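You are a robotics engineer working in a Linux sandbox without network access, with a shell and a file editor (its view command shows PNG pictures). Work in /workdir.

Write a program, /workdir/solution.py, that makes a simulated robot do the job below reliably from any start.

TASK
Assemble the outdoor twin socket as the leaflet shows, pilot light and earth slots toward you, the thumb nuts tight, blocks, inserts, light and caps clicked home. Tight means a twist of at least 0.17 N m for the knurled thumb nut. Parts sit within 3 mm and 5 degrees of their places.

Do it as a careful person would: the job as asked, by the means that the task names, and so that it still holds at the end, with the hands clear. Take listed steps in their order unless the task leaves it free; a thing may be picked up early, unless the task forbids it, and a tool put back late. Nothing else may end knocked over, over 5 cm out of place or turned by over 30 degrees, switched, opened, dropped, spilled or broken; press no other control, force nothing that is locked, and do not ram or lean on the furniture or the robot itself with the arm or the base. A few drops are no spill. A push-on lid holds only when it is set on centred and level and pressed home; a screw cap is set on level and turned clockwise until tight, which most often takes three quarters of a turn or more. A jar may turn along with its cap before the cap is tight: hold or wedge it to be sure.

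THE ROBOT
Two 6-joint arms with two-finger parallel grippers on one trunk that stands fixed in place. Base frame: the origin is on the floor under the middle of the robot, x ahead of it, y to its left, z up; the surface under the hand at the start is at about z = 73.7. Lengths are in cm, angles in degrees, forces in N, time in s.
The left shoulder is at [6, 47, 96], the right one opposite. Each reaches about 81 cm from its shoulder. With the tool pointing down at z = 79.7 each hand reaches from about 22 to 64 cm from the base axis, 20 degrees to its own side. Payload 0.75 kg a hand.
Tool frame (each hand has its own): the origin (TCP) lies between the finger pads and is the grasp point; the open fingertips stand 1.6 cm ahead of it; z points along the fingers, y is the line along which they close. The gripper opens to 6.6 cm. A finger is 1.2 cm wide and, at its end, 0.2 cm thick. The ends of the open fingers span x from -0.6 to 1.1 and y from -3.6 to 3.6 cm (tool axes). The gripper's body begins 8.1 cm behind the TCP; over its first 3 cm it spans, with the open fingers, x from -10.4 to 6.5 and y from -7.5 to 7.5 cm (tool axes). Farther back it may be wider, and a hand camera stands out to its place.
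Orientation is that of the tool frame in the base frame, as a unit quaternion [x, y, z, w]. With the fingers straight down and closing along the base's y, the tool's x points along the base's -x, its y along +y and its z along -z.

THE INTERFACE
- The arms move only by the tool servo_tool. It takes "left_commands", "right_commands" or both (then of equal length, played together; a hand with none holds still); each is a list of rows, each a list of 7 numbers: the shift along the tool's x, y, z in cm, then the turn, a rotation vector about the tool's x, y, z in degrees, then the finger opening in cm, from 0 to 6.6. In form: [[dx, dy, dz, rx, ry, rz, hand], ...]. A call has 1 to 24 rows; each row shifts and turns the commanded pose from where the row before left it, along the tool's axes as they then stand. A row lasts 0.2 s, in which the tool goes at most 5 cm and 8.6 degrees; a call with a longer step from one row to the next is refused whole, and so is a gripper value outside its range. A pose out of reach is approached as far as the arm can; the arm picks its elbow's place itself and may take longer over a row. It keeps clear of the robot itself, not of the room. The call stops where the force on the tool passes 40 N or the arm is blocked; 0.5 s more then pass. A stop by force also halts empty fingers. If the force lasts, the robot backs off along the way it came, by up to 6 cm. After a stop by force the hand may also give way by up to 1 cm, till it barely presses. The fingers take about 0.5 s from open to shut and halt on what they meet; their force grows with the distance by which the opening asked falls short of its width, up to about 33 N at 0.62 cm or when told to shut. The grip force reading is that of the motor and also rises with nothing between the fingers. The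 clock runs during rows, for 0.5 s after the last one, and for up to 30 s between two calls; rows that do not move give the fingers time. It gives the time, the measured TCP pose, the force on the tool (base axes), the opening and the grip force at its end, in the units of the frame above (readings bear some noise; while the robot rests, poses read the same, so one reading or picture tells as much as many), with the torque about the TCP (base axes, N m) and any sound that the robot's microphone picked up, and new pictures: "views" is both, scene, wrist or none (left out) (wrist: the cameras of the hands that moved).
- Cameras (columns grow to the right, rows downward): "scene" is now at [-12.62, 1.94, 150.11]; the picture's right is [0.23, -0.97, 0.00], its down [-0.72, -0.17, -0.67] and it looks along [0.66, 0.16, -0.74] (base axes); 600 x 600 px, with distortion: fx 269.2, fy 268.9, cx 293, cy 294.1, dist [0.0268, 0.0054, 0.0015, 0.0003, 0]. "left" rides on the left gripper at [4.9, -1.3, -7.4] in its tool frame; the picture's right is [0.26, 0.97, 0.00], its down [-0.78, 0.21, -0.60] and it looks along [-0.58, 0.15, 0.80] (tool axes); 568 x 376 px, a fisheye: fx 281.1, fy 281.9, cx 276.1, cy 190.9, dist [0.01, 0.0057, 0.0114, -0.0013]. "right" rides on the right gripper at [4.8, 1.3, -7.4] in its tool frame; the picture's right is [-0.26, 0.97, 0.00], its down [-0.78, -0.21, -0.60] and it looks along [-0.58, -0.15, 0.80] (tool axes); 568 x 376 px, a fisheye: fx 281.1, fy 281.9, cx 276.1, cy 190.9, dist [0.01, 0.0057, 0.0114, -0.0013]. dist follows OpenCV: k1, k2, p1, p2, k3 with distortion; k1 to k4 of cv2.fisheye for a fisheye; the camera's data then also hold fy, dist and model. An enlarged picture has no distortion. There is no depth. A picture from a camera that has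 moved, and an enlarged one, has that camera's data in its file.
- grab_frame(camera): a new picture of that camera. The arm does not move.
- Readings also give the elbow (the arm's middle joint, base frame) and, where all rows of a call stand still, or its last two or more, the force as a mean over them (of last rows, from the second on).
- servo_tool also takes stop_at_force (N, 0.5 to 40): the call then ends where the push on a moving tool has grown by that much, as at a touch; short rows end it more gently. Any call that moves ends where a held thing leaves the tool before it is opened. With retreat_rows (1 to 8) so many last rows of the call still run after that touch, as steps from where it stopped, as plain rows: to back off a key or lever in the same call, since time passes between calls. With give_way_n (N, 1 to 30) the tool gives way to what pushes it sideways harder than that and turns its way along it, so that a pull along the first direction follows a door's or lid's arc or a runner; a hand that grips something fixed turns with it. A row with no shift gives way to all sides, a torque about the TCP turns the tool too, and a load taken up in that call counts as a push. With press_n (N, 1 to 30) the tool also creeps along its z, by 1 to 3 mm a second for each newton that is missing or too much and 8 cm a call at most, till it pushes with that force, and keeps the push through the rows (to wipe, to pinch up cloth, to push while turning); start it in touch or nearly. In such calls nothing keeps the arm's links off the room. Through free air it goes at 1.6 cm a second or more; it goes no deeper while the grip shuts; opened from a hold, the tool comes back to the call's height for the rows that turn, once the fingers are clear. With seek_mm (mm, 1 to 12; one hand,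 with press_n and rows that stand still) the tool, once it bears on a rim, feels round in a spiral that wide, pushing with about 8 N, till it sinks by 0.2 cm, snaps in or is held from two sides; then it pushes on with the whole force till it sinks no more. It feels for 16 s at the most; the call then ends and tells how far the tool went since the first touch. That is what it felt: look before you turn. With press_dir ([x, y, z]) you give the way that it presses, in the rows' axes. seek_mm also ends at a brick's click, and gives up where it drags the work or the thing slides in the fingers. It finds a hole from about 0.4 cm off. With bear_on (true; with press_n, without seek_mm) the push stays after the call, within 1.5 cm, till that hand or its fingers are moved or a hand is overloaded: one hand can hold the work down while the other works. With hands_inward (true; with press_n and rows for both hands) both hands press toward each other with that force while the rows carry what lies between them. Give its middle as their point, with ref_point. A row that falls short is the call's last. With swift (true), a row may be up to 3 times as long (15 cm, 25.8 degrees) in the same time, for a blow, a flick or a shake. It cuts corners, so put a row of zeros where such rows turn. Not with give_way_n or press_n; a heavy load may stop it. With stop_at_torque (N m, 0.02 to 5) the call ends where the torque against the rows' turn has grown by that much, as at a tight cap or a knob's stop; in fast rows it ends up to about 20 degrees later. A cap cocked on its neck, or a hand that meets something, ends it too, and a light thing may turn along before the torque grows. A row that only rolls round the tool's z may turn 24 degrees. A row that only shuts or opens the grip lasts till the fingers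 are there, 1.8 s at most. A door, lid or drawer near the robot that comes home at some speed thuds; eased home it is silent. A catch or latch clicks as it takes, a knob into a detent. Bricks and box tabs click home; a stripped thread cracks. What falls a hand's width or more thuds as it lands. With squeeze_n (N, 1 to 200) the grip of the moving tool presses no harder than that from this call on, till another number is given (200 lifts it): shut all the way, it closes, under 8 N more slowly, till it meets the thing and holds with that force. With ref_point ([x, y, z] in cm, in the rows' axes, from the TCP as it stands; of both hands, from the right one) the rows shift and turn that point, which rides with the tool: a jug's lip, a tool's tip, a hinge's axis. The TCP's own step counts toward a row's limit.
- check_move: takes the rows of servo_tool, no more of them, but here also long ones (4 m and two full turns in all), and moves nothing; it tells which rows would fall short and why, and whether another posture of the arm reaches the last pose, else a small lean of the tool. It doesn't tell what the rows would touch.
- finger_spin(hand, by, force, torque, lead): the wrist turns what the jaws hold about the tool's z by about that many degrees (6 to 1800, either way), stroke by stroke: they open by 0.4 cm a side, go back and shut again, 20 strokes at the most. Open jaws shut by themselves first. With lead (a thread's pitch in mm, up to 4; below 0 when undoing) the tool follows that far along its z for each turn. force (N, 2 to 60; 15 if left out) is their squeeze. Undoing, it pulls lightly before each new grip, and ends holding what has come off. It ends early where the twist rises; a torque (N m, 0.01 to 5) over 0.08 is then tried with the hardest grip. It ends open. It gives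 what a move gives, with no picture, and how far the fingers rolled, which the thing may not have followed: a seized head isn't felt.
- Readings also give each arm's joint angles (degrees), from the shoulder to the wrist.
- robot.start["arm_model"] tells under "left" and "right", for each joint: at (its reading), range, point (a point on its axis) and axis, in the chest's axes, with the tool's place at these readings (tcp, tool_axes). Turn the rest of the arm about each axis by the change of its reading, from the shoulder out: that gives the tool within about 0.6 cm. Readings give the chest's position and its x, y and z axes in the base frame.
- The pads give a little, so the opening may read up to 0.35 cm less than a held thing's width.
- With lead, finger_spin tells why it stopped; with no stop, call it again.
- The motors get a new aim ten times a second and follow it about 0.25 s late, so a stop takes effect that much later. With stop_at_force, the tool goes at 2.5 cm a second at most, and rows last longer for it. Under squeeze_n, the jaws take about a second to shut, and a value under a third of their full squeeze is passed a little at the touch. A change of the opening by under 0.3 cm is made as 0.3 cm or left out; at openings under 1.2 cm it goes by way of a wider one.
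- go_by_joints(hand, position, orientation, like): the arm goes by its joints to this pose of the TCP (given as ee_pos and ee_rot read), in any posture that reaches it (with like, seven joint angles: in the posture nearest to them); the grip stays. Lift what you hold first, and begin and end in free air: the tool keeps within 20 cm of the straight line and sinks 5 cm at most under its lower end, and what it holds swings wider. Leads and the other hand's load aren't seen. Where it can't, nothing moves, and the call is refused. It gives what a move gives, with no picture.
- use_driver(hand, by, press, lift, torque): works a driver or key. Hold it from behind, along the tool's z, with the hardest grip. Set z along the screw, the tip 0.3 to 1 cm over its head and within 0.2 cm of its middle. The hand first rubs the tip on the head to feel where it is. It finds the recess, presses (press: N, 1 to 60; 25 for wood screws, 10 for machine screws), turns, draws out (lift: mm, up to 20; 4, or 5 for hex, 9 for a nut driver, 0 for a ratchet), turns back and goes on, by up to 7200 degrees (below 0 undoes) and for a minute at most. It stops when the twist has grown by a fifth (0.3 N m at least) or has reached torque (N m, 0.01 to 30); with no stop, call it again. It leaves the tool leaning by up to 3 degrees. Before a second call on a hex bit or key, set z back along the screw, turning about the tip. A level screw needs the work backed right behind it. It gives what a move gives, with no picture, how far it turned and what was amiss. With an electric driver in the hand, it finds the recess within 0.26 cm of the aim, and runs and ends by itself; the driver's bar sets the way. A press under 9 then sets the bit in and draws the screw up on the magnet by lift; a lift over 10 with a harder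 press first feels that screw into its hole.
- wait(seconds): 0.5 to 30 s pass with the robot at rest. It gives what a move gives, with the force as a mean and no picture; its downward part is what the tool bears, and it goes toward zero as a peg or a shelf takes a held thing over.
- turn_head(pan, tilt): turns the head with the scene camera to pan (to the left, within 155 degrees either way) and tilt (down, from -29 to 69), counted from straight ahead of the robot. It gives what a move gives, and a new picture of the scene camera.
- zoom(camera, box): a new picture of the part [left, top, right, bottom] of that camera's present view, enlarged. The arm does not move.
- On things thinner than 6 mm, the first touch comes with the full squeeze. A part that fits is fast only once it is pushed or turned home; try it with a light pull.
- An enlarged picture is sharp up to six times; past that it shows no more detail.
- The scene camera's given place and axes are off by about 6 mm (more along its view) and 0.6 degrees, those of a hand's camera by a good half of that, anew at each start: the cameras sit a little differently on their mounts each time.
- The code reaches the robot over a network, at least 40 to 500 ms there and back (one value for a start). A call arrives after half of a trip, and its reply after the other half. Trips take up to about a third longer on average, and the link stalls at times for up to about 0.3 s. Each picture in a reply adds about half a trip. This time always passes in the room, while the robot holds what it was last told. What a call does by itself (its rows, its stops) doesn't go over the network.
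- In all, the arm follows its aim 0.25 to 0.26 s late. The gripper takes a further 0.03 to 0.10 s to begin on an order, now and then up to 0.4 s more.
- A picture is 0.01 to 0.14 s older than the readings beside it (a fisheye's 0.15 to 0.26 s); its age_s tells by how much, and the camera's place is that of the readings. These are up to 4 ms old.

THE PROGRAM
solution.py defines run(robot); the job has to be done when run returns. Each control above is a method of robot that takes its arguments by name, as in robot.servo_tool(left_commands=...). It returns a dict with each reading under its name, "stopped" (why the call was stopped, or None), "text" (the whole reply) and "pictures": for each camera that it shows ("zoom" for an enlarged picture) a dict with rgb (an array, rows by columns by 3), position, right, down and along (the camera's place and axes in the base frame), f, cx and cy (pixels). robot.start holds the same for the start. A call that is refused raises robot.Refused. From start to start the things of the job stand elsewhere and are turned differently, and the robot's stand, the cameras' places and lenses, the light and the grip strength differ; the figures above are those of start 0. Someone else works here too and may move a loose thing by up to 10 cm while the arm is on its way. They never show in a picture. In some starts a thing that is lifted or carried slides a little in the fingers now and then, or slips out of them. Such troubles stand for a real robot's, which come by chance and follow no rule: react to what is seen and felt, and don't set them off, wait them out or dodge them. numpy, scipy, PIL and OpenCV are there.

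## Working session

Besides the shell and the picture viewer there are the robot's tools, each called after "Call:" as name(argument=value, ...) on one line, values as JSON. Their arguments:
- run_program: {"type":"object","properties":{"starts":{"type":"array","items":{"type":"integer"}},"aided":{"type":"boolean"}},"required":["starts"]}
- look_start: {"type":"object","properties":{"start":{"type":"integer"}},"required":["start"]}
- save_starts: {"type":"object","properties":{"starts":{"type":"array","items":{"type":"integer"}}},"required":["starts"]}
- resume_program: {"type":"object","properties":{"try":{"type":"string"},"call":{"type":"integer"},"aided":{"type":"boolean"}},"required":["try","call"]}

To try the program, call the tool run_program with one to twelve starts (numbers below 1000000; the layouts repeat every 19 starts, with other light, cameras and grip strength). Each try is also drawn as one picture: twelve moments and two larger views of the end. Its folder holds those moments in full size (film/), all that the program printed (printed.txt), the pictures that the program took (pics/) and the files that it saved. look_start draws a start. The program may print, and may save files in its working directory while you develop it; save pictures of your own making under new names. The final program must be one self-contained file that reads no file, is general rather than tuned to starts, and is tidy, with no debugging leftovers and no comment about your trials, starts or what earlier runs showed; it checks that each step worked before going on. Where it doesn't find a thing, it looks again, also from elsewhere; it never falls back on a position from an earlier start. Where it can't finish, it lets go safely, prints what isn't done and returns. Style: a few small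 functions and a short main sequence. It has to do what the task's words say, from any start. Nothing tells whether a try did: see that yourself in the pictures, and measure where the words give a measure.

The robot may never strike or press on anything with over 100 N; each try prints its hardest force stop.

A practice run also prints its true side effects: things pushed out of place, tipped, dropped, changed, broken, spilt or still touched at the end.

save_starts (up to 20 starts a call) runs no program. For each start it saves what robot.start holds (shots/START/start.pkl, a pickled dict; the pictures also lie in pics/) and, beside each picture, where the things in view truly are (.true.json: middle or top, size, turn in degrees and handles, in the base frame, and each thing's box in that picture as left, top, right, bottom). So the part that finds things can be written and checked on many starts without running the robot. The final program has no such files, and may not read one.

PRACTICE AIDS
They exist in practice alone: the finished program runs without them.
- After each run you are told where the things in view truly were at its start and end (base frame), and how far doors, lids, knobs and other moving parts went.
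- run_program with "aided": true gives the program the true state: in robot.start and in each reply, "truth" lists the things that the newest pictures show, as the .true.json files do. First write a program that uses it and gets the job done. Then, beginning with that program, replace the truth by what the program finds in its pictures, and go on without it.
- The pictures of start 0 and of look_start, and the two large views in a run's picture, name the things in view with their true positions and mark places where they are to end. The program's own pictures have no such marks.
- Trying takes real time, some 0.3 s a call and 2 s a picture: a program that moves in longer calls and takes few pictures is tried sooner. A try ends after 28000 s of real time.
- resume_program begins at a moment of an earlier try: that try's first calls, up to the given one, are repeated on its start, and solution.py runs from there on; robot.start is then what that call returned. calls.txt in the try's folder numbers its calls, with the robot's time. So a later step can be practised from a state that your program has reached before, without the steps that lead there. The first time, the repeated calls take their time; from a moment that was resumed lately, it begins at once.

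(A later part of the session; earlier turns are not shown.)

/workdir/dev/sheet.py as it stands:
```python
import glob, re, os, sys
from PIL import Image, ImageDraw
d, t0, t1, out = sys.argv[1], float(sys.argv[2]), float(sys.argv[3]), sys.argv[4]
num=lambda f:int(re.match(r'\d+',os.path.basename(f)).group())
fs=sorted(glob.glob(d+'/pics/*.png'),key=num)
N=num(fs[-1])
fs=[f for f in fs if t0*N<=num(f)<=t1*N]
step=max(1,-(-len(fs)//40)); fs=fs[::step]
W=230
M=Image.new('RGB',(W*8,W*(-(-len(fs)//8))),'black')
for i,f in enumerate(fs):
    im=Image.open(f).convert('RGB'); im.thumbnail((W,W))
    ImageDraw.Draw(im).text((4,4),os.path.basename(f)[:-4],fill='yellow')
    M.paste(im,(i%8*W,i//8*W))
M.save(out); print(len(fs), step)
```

View /workdir/dev/s227.png

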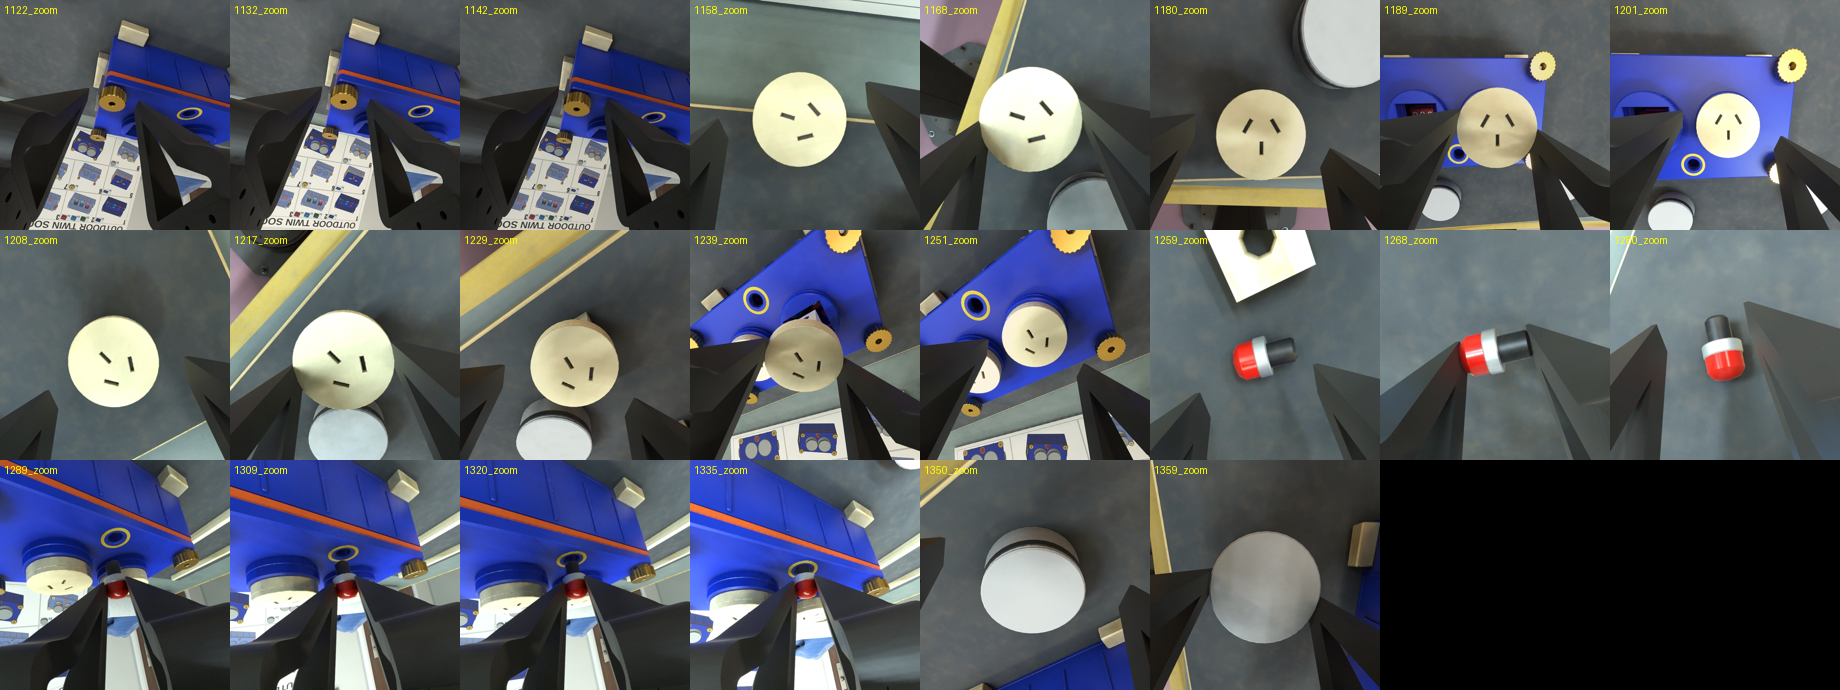

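View /workdir/dev/s224.png

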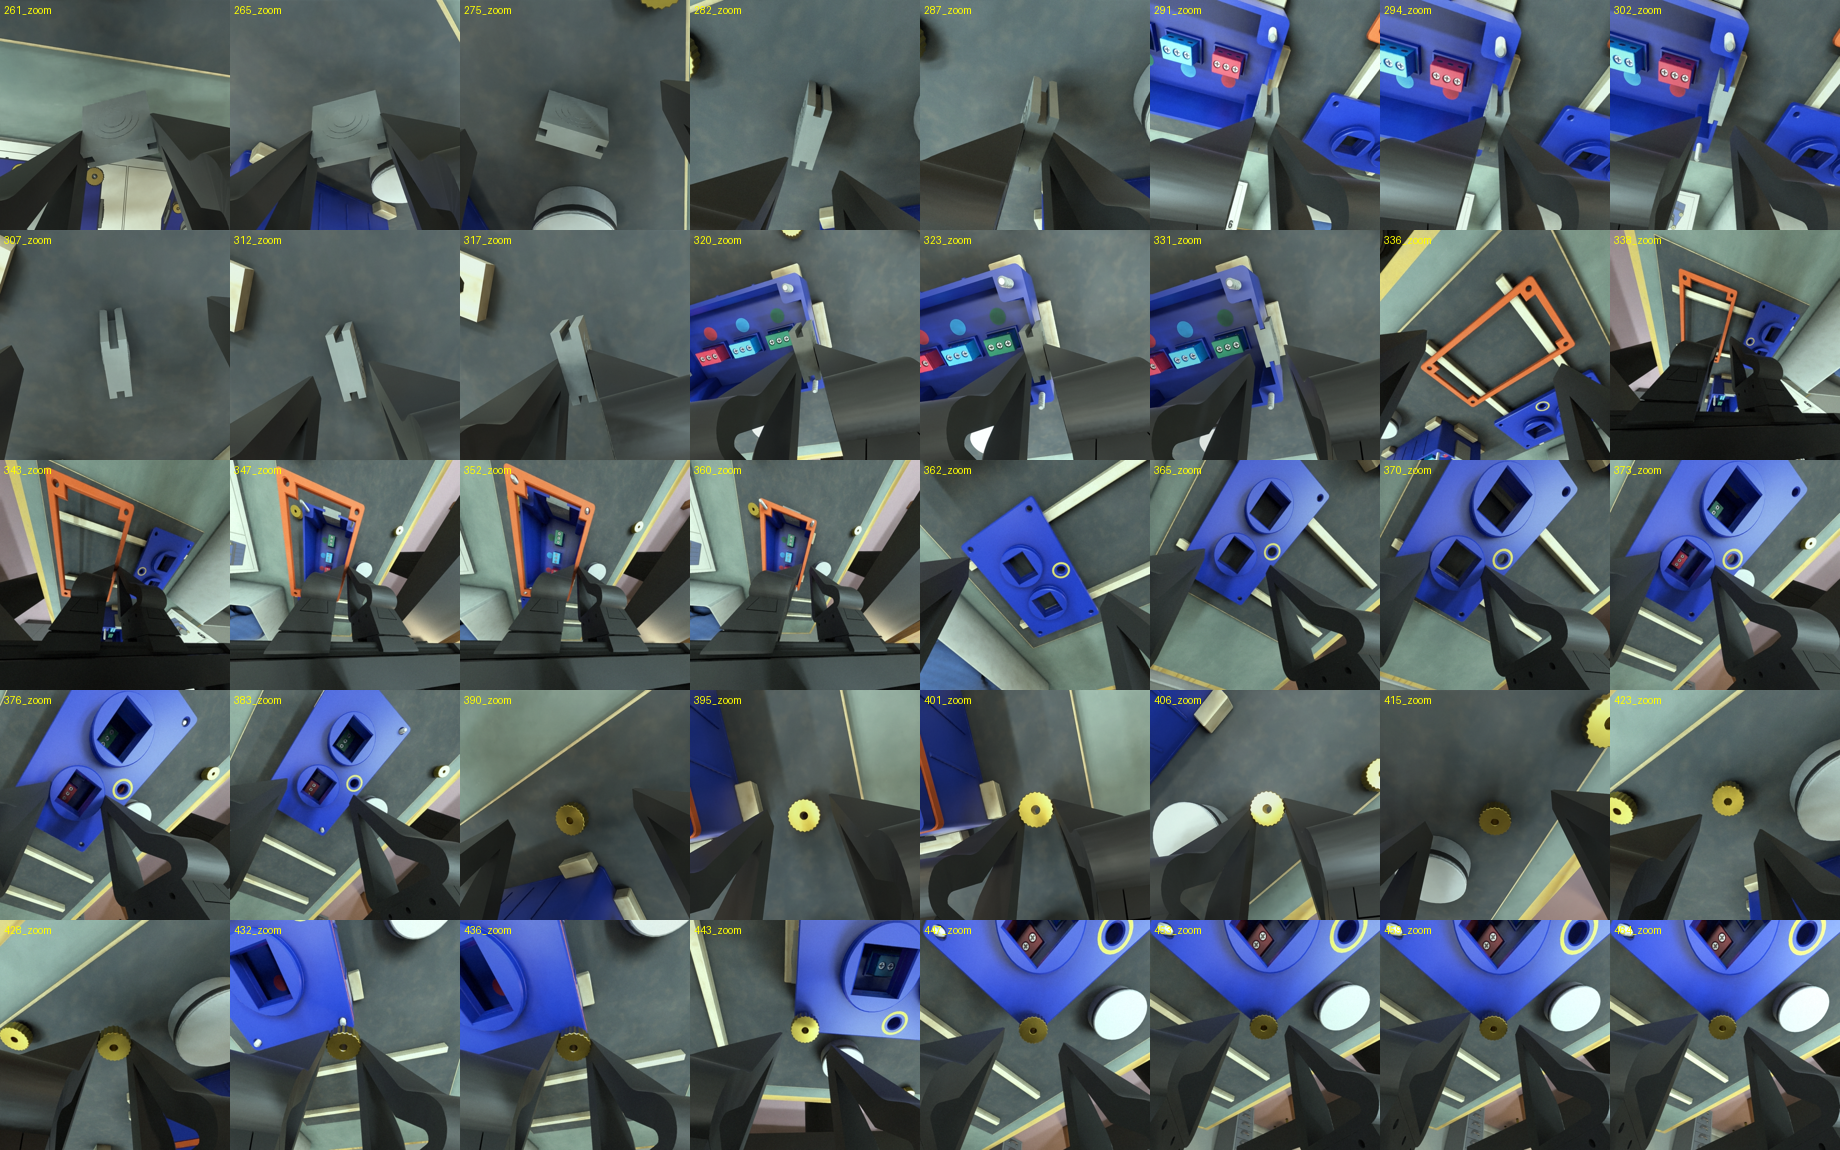

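View /workdir/dev/s226.png

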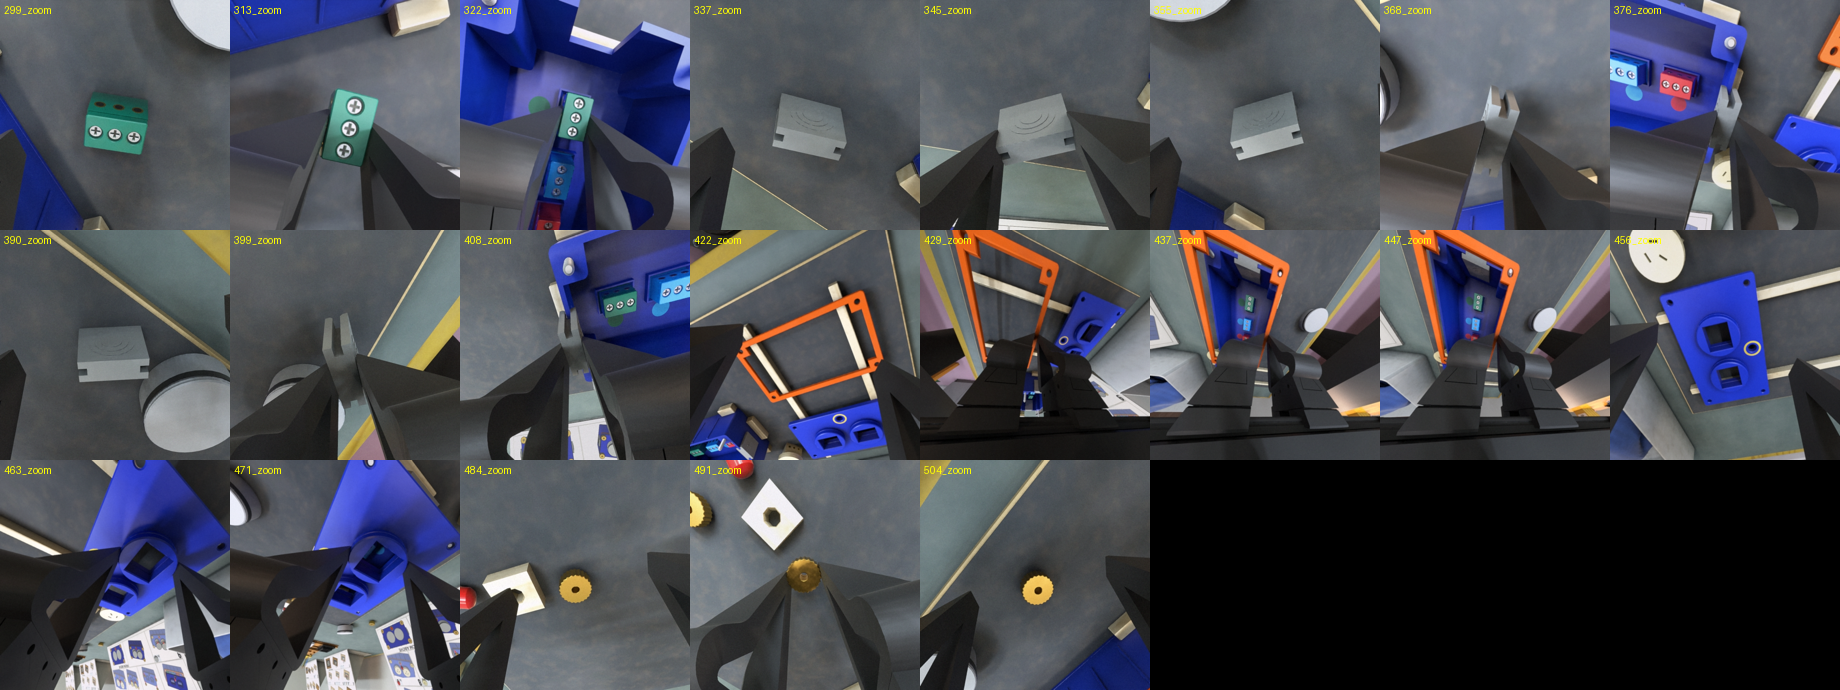

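```bash
cd /workdir && python3 dev/sheet.py runs/044_start226 0.340 0.385 dev/a.png; python3 dev/sheet.py runs/044_start227 0.235 0.40 dev/b.png; python3 dev/sheet.py runs/044_start225 0.44 0.58 dev/c.png
python3 - <<'E'
from PIL import Image
ims=[Image.open(f'dev/{n}.png') for n in 'abc']
M=Image.new('RGB',(ims[0].width,sum(i.height+12 for i in ims)),'white'); y=0
for i in ims: M.paste(i,(0,y)); y+=i.height+12
M.save('dev/abc.png'); print(M.size)
E
cmp solution.py runs/044_start228/solution.py && echo same; grep -n "open(\|truth\|pickle\|imwrite\|\.save(" solution.py | head; wc -l solution.py
```

```text
9 1
29 2
32 1
(1840, 2336)
same
1970 solution.py
```

View /workdir/dev/abc.png

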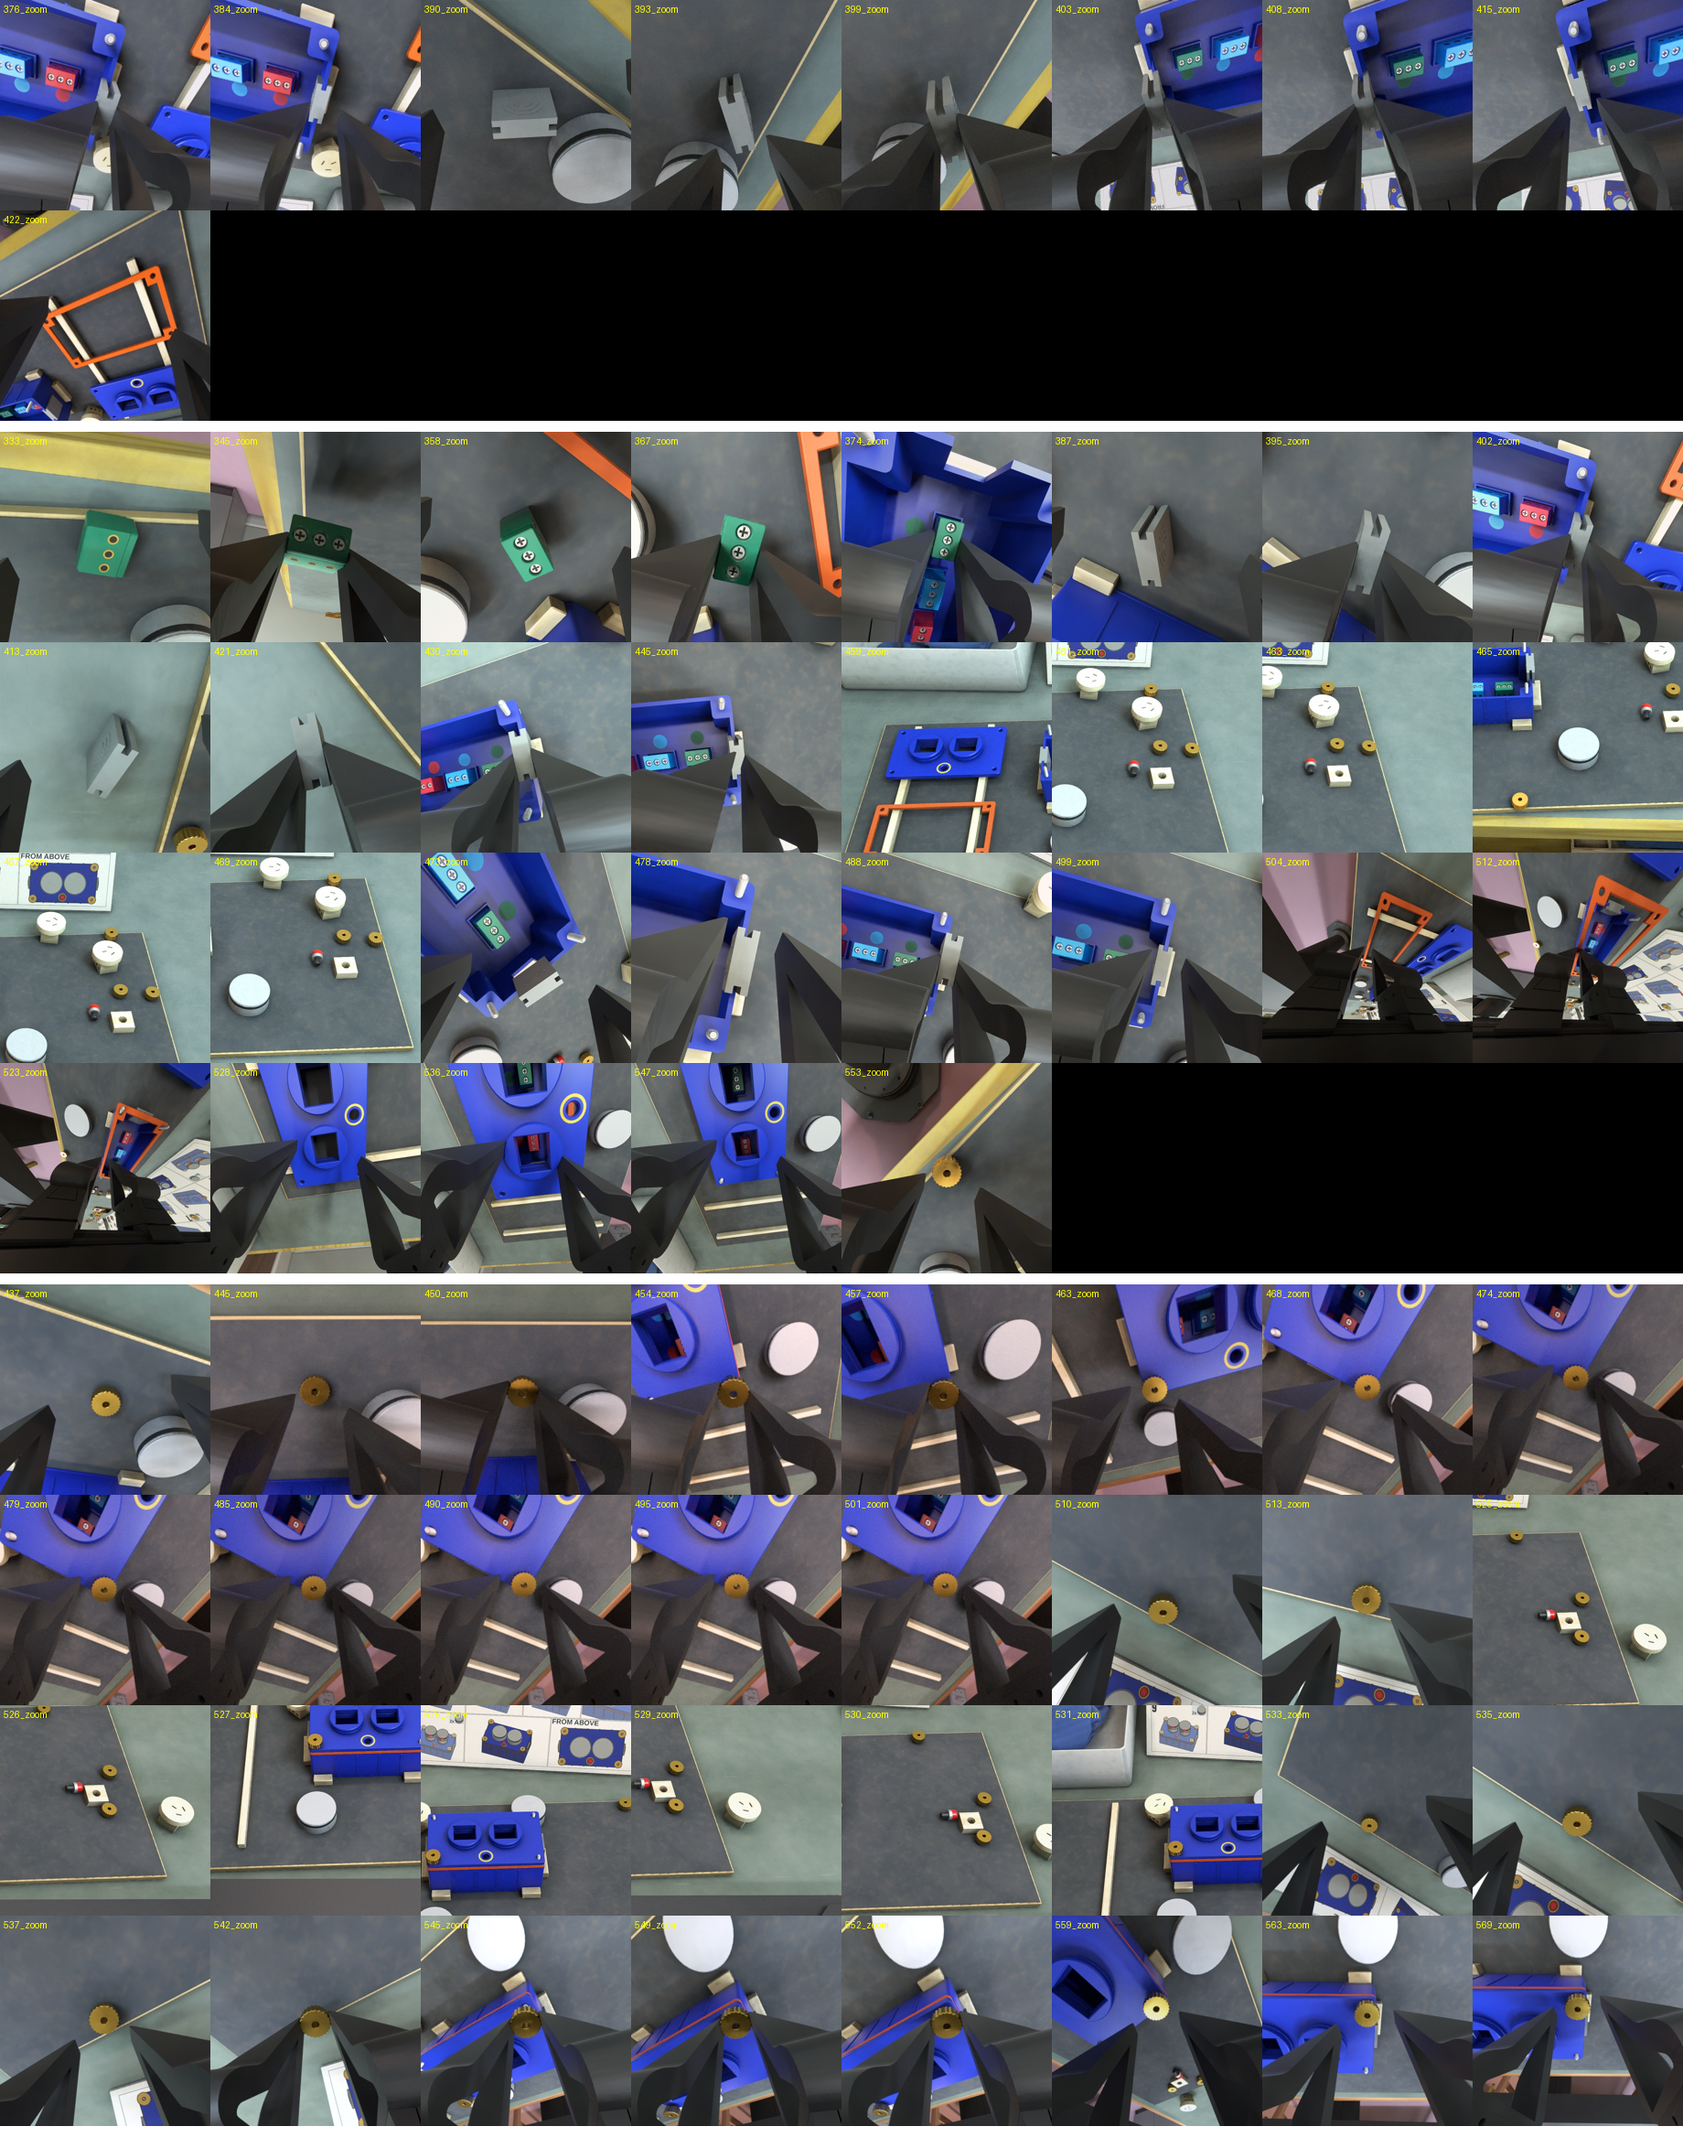

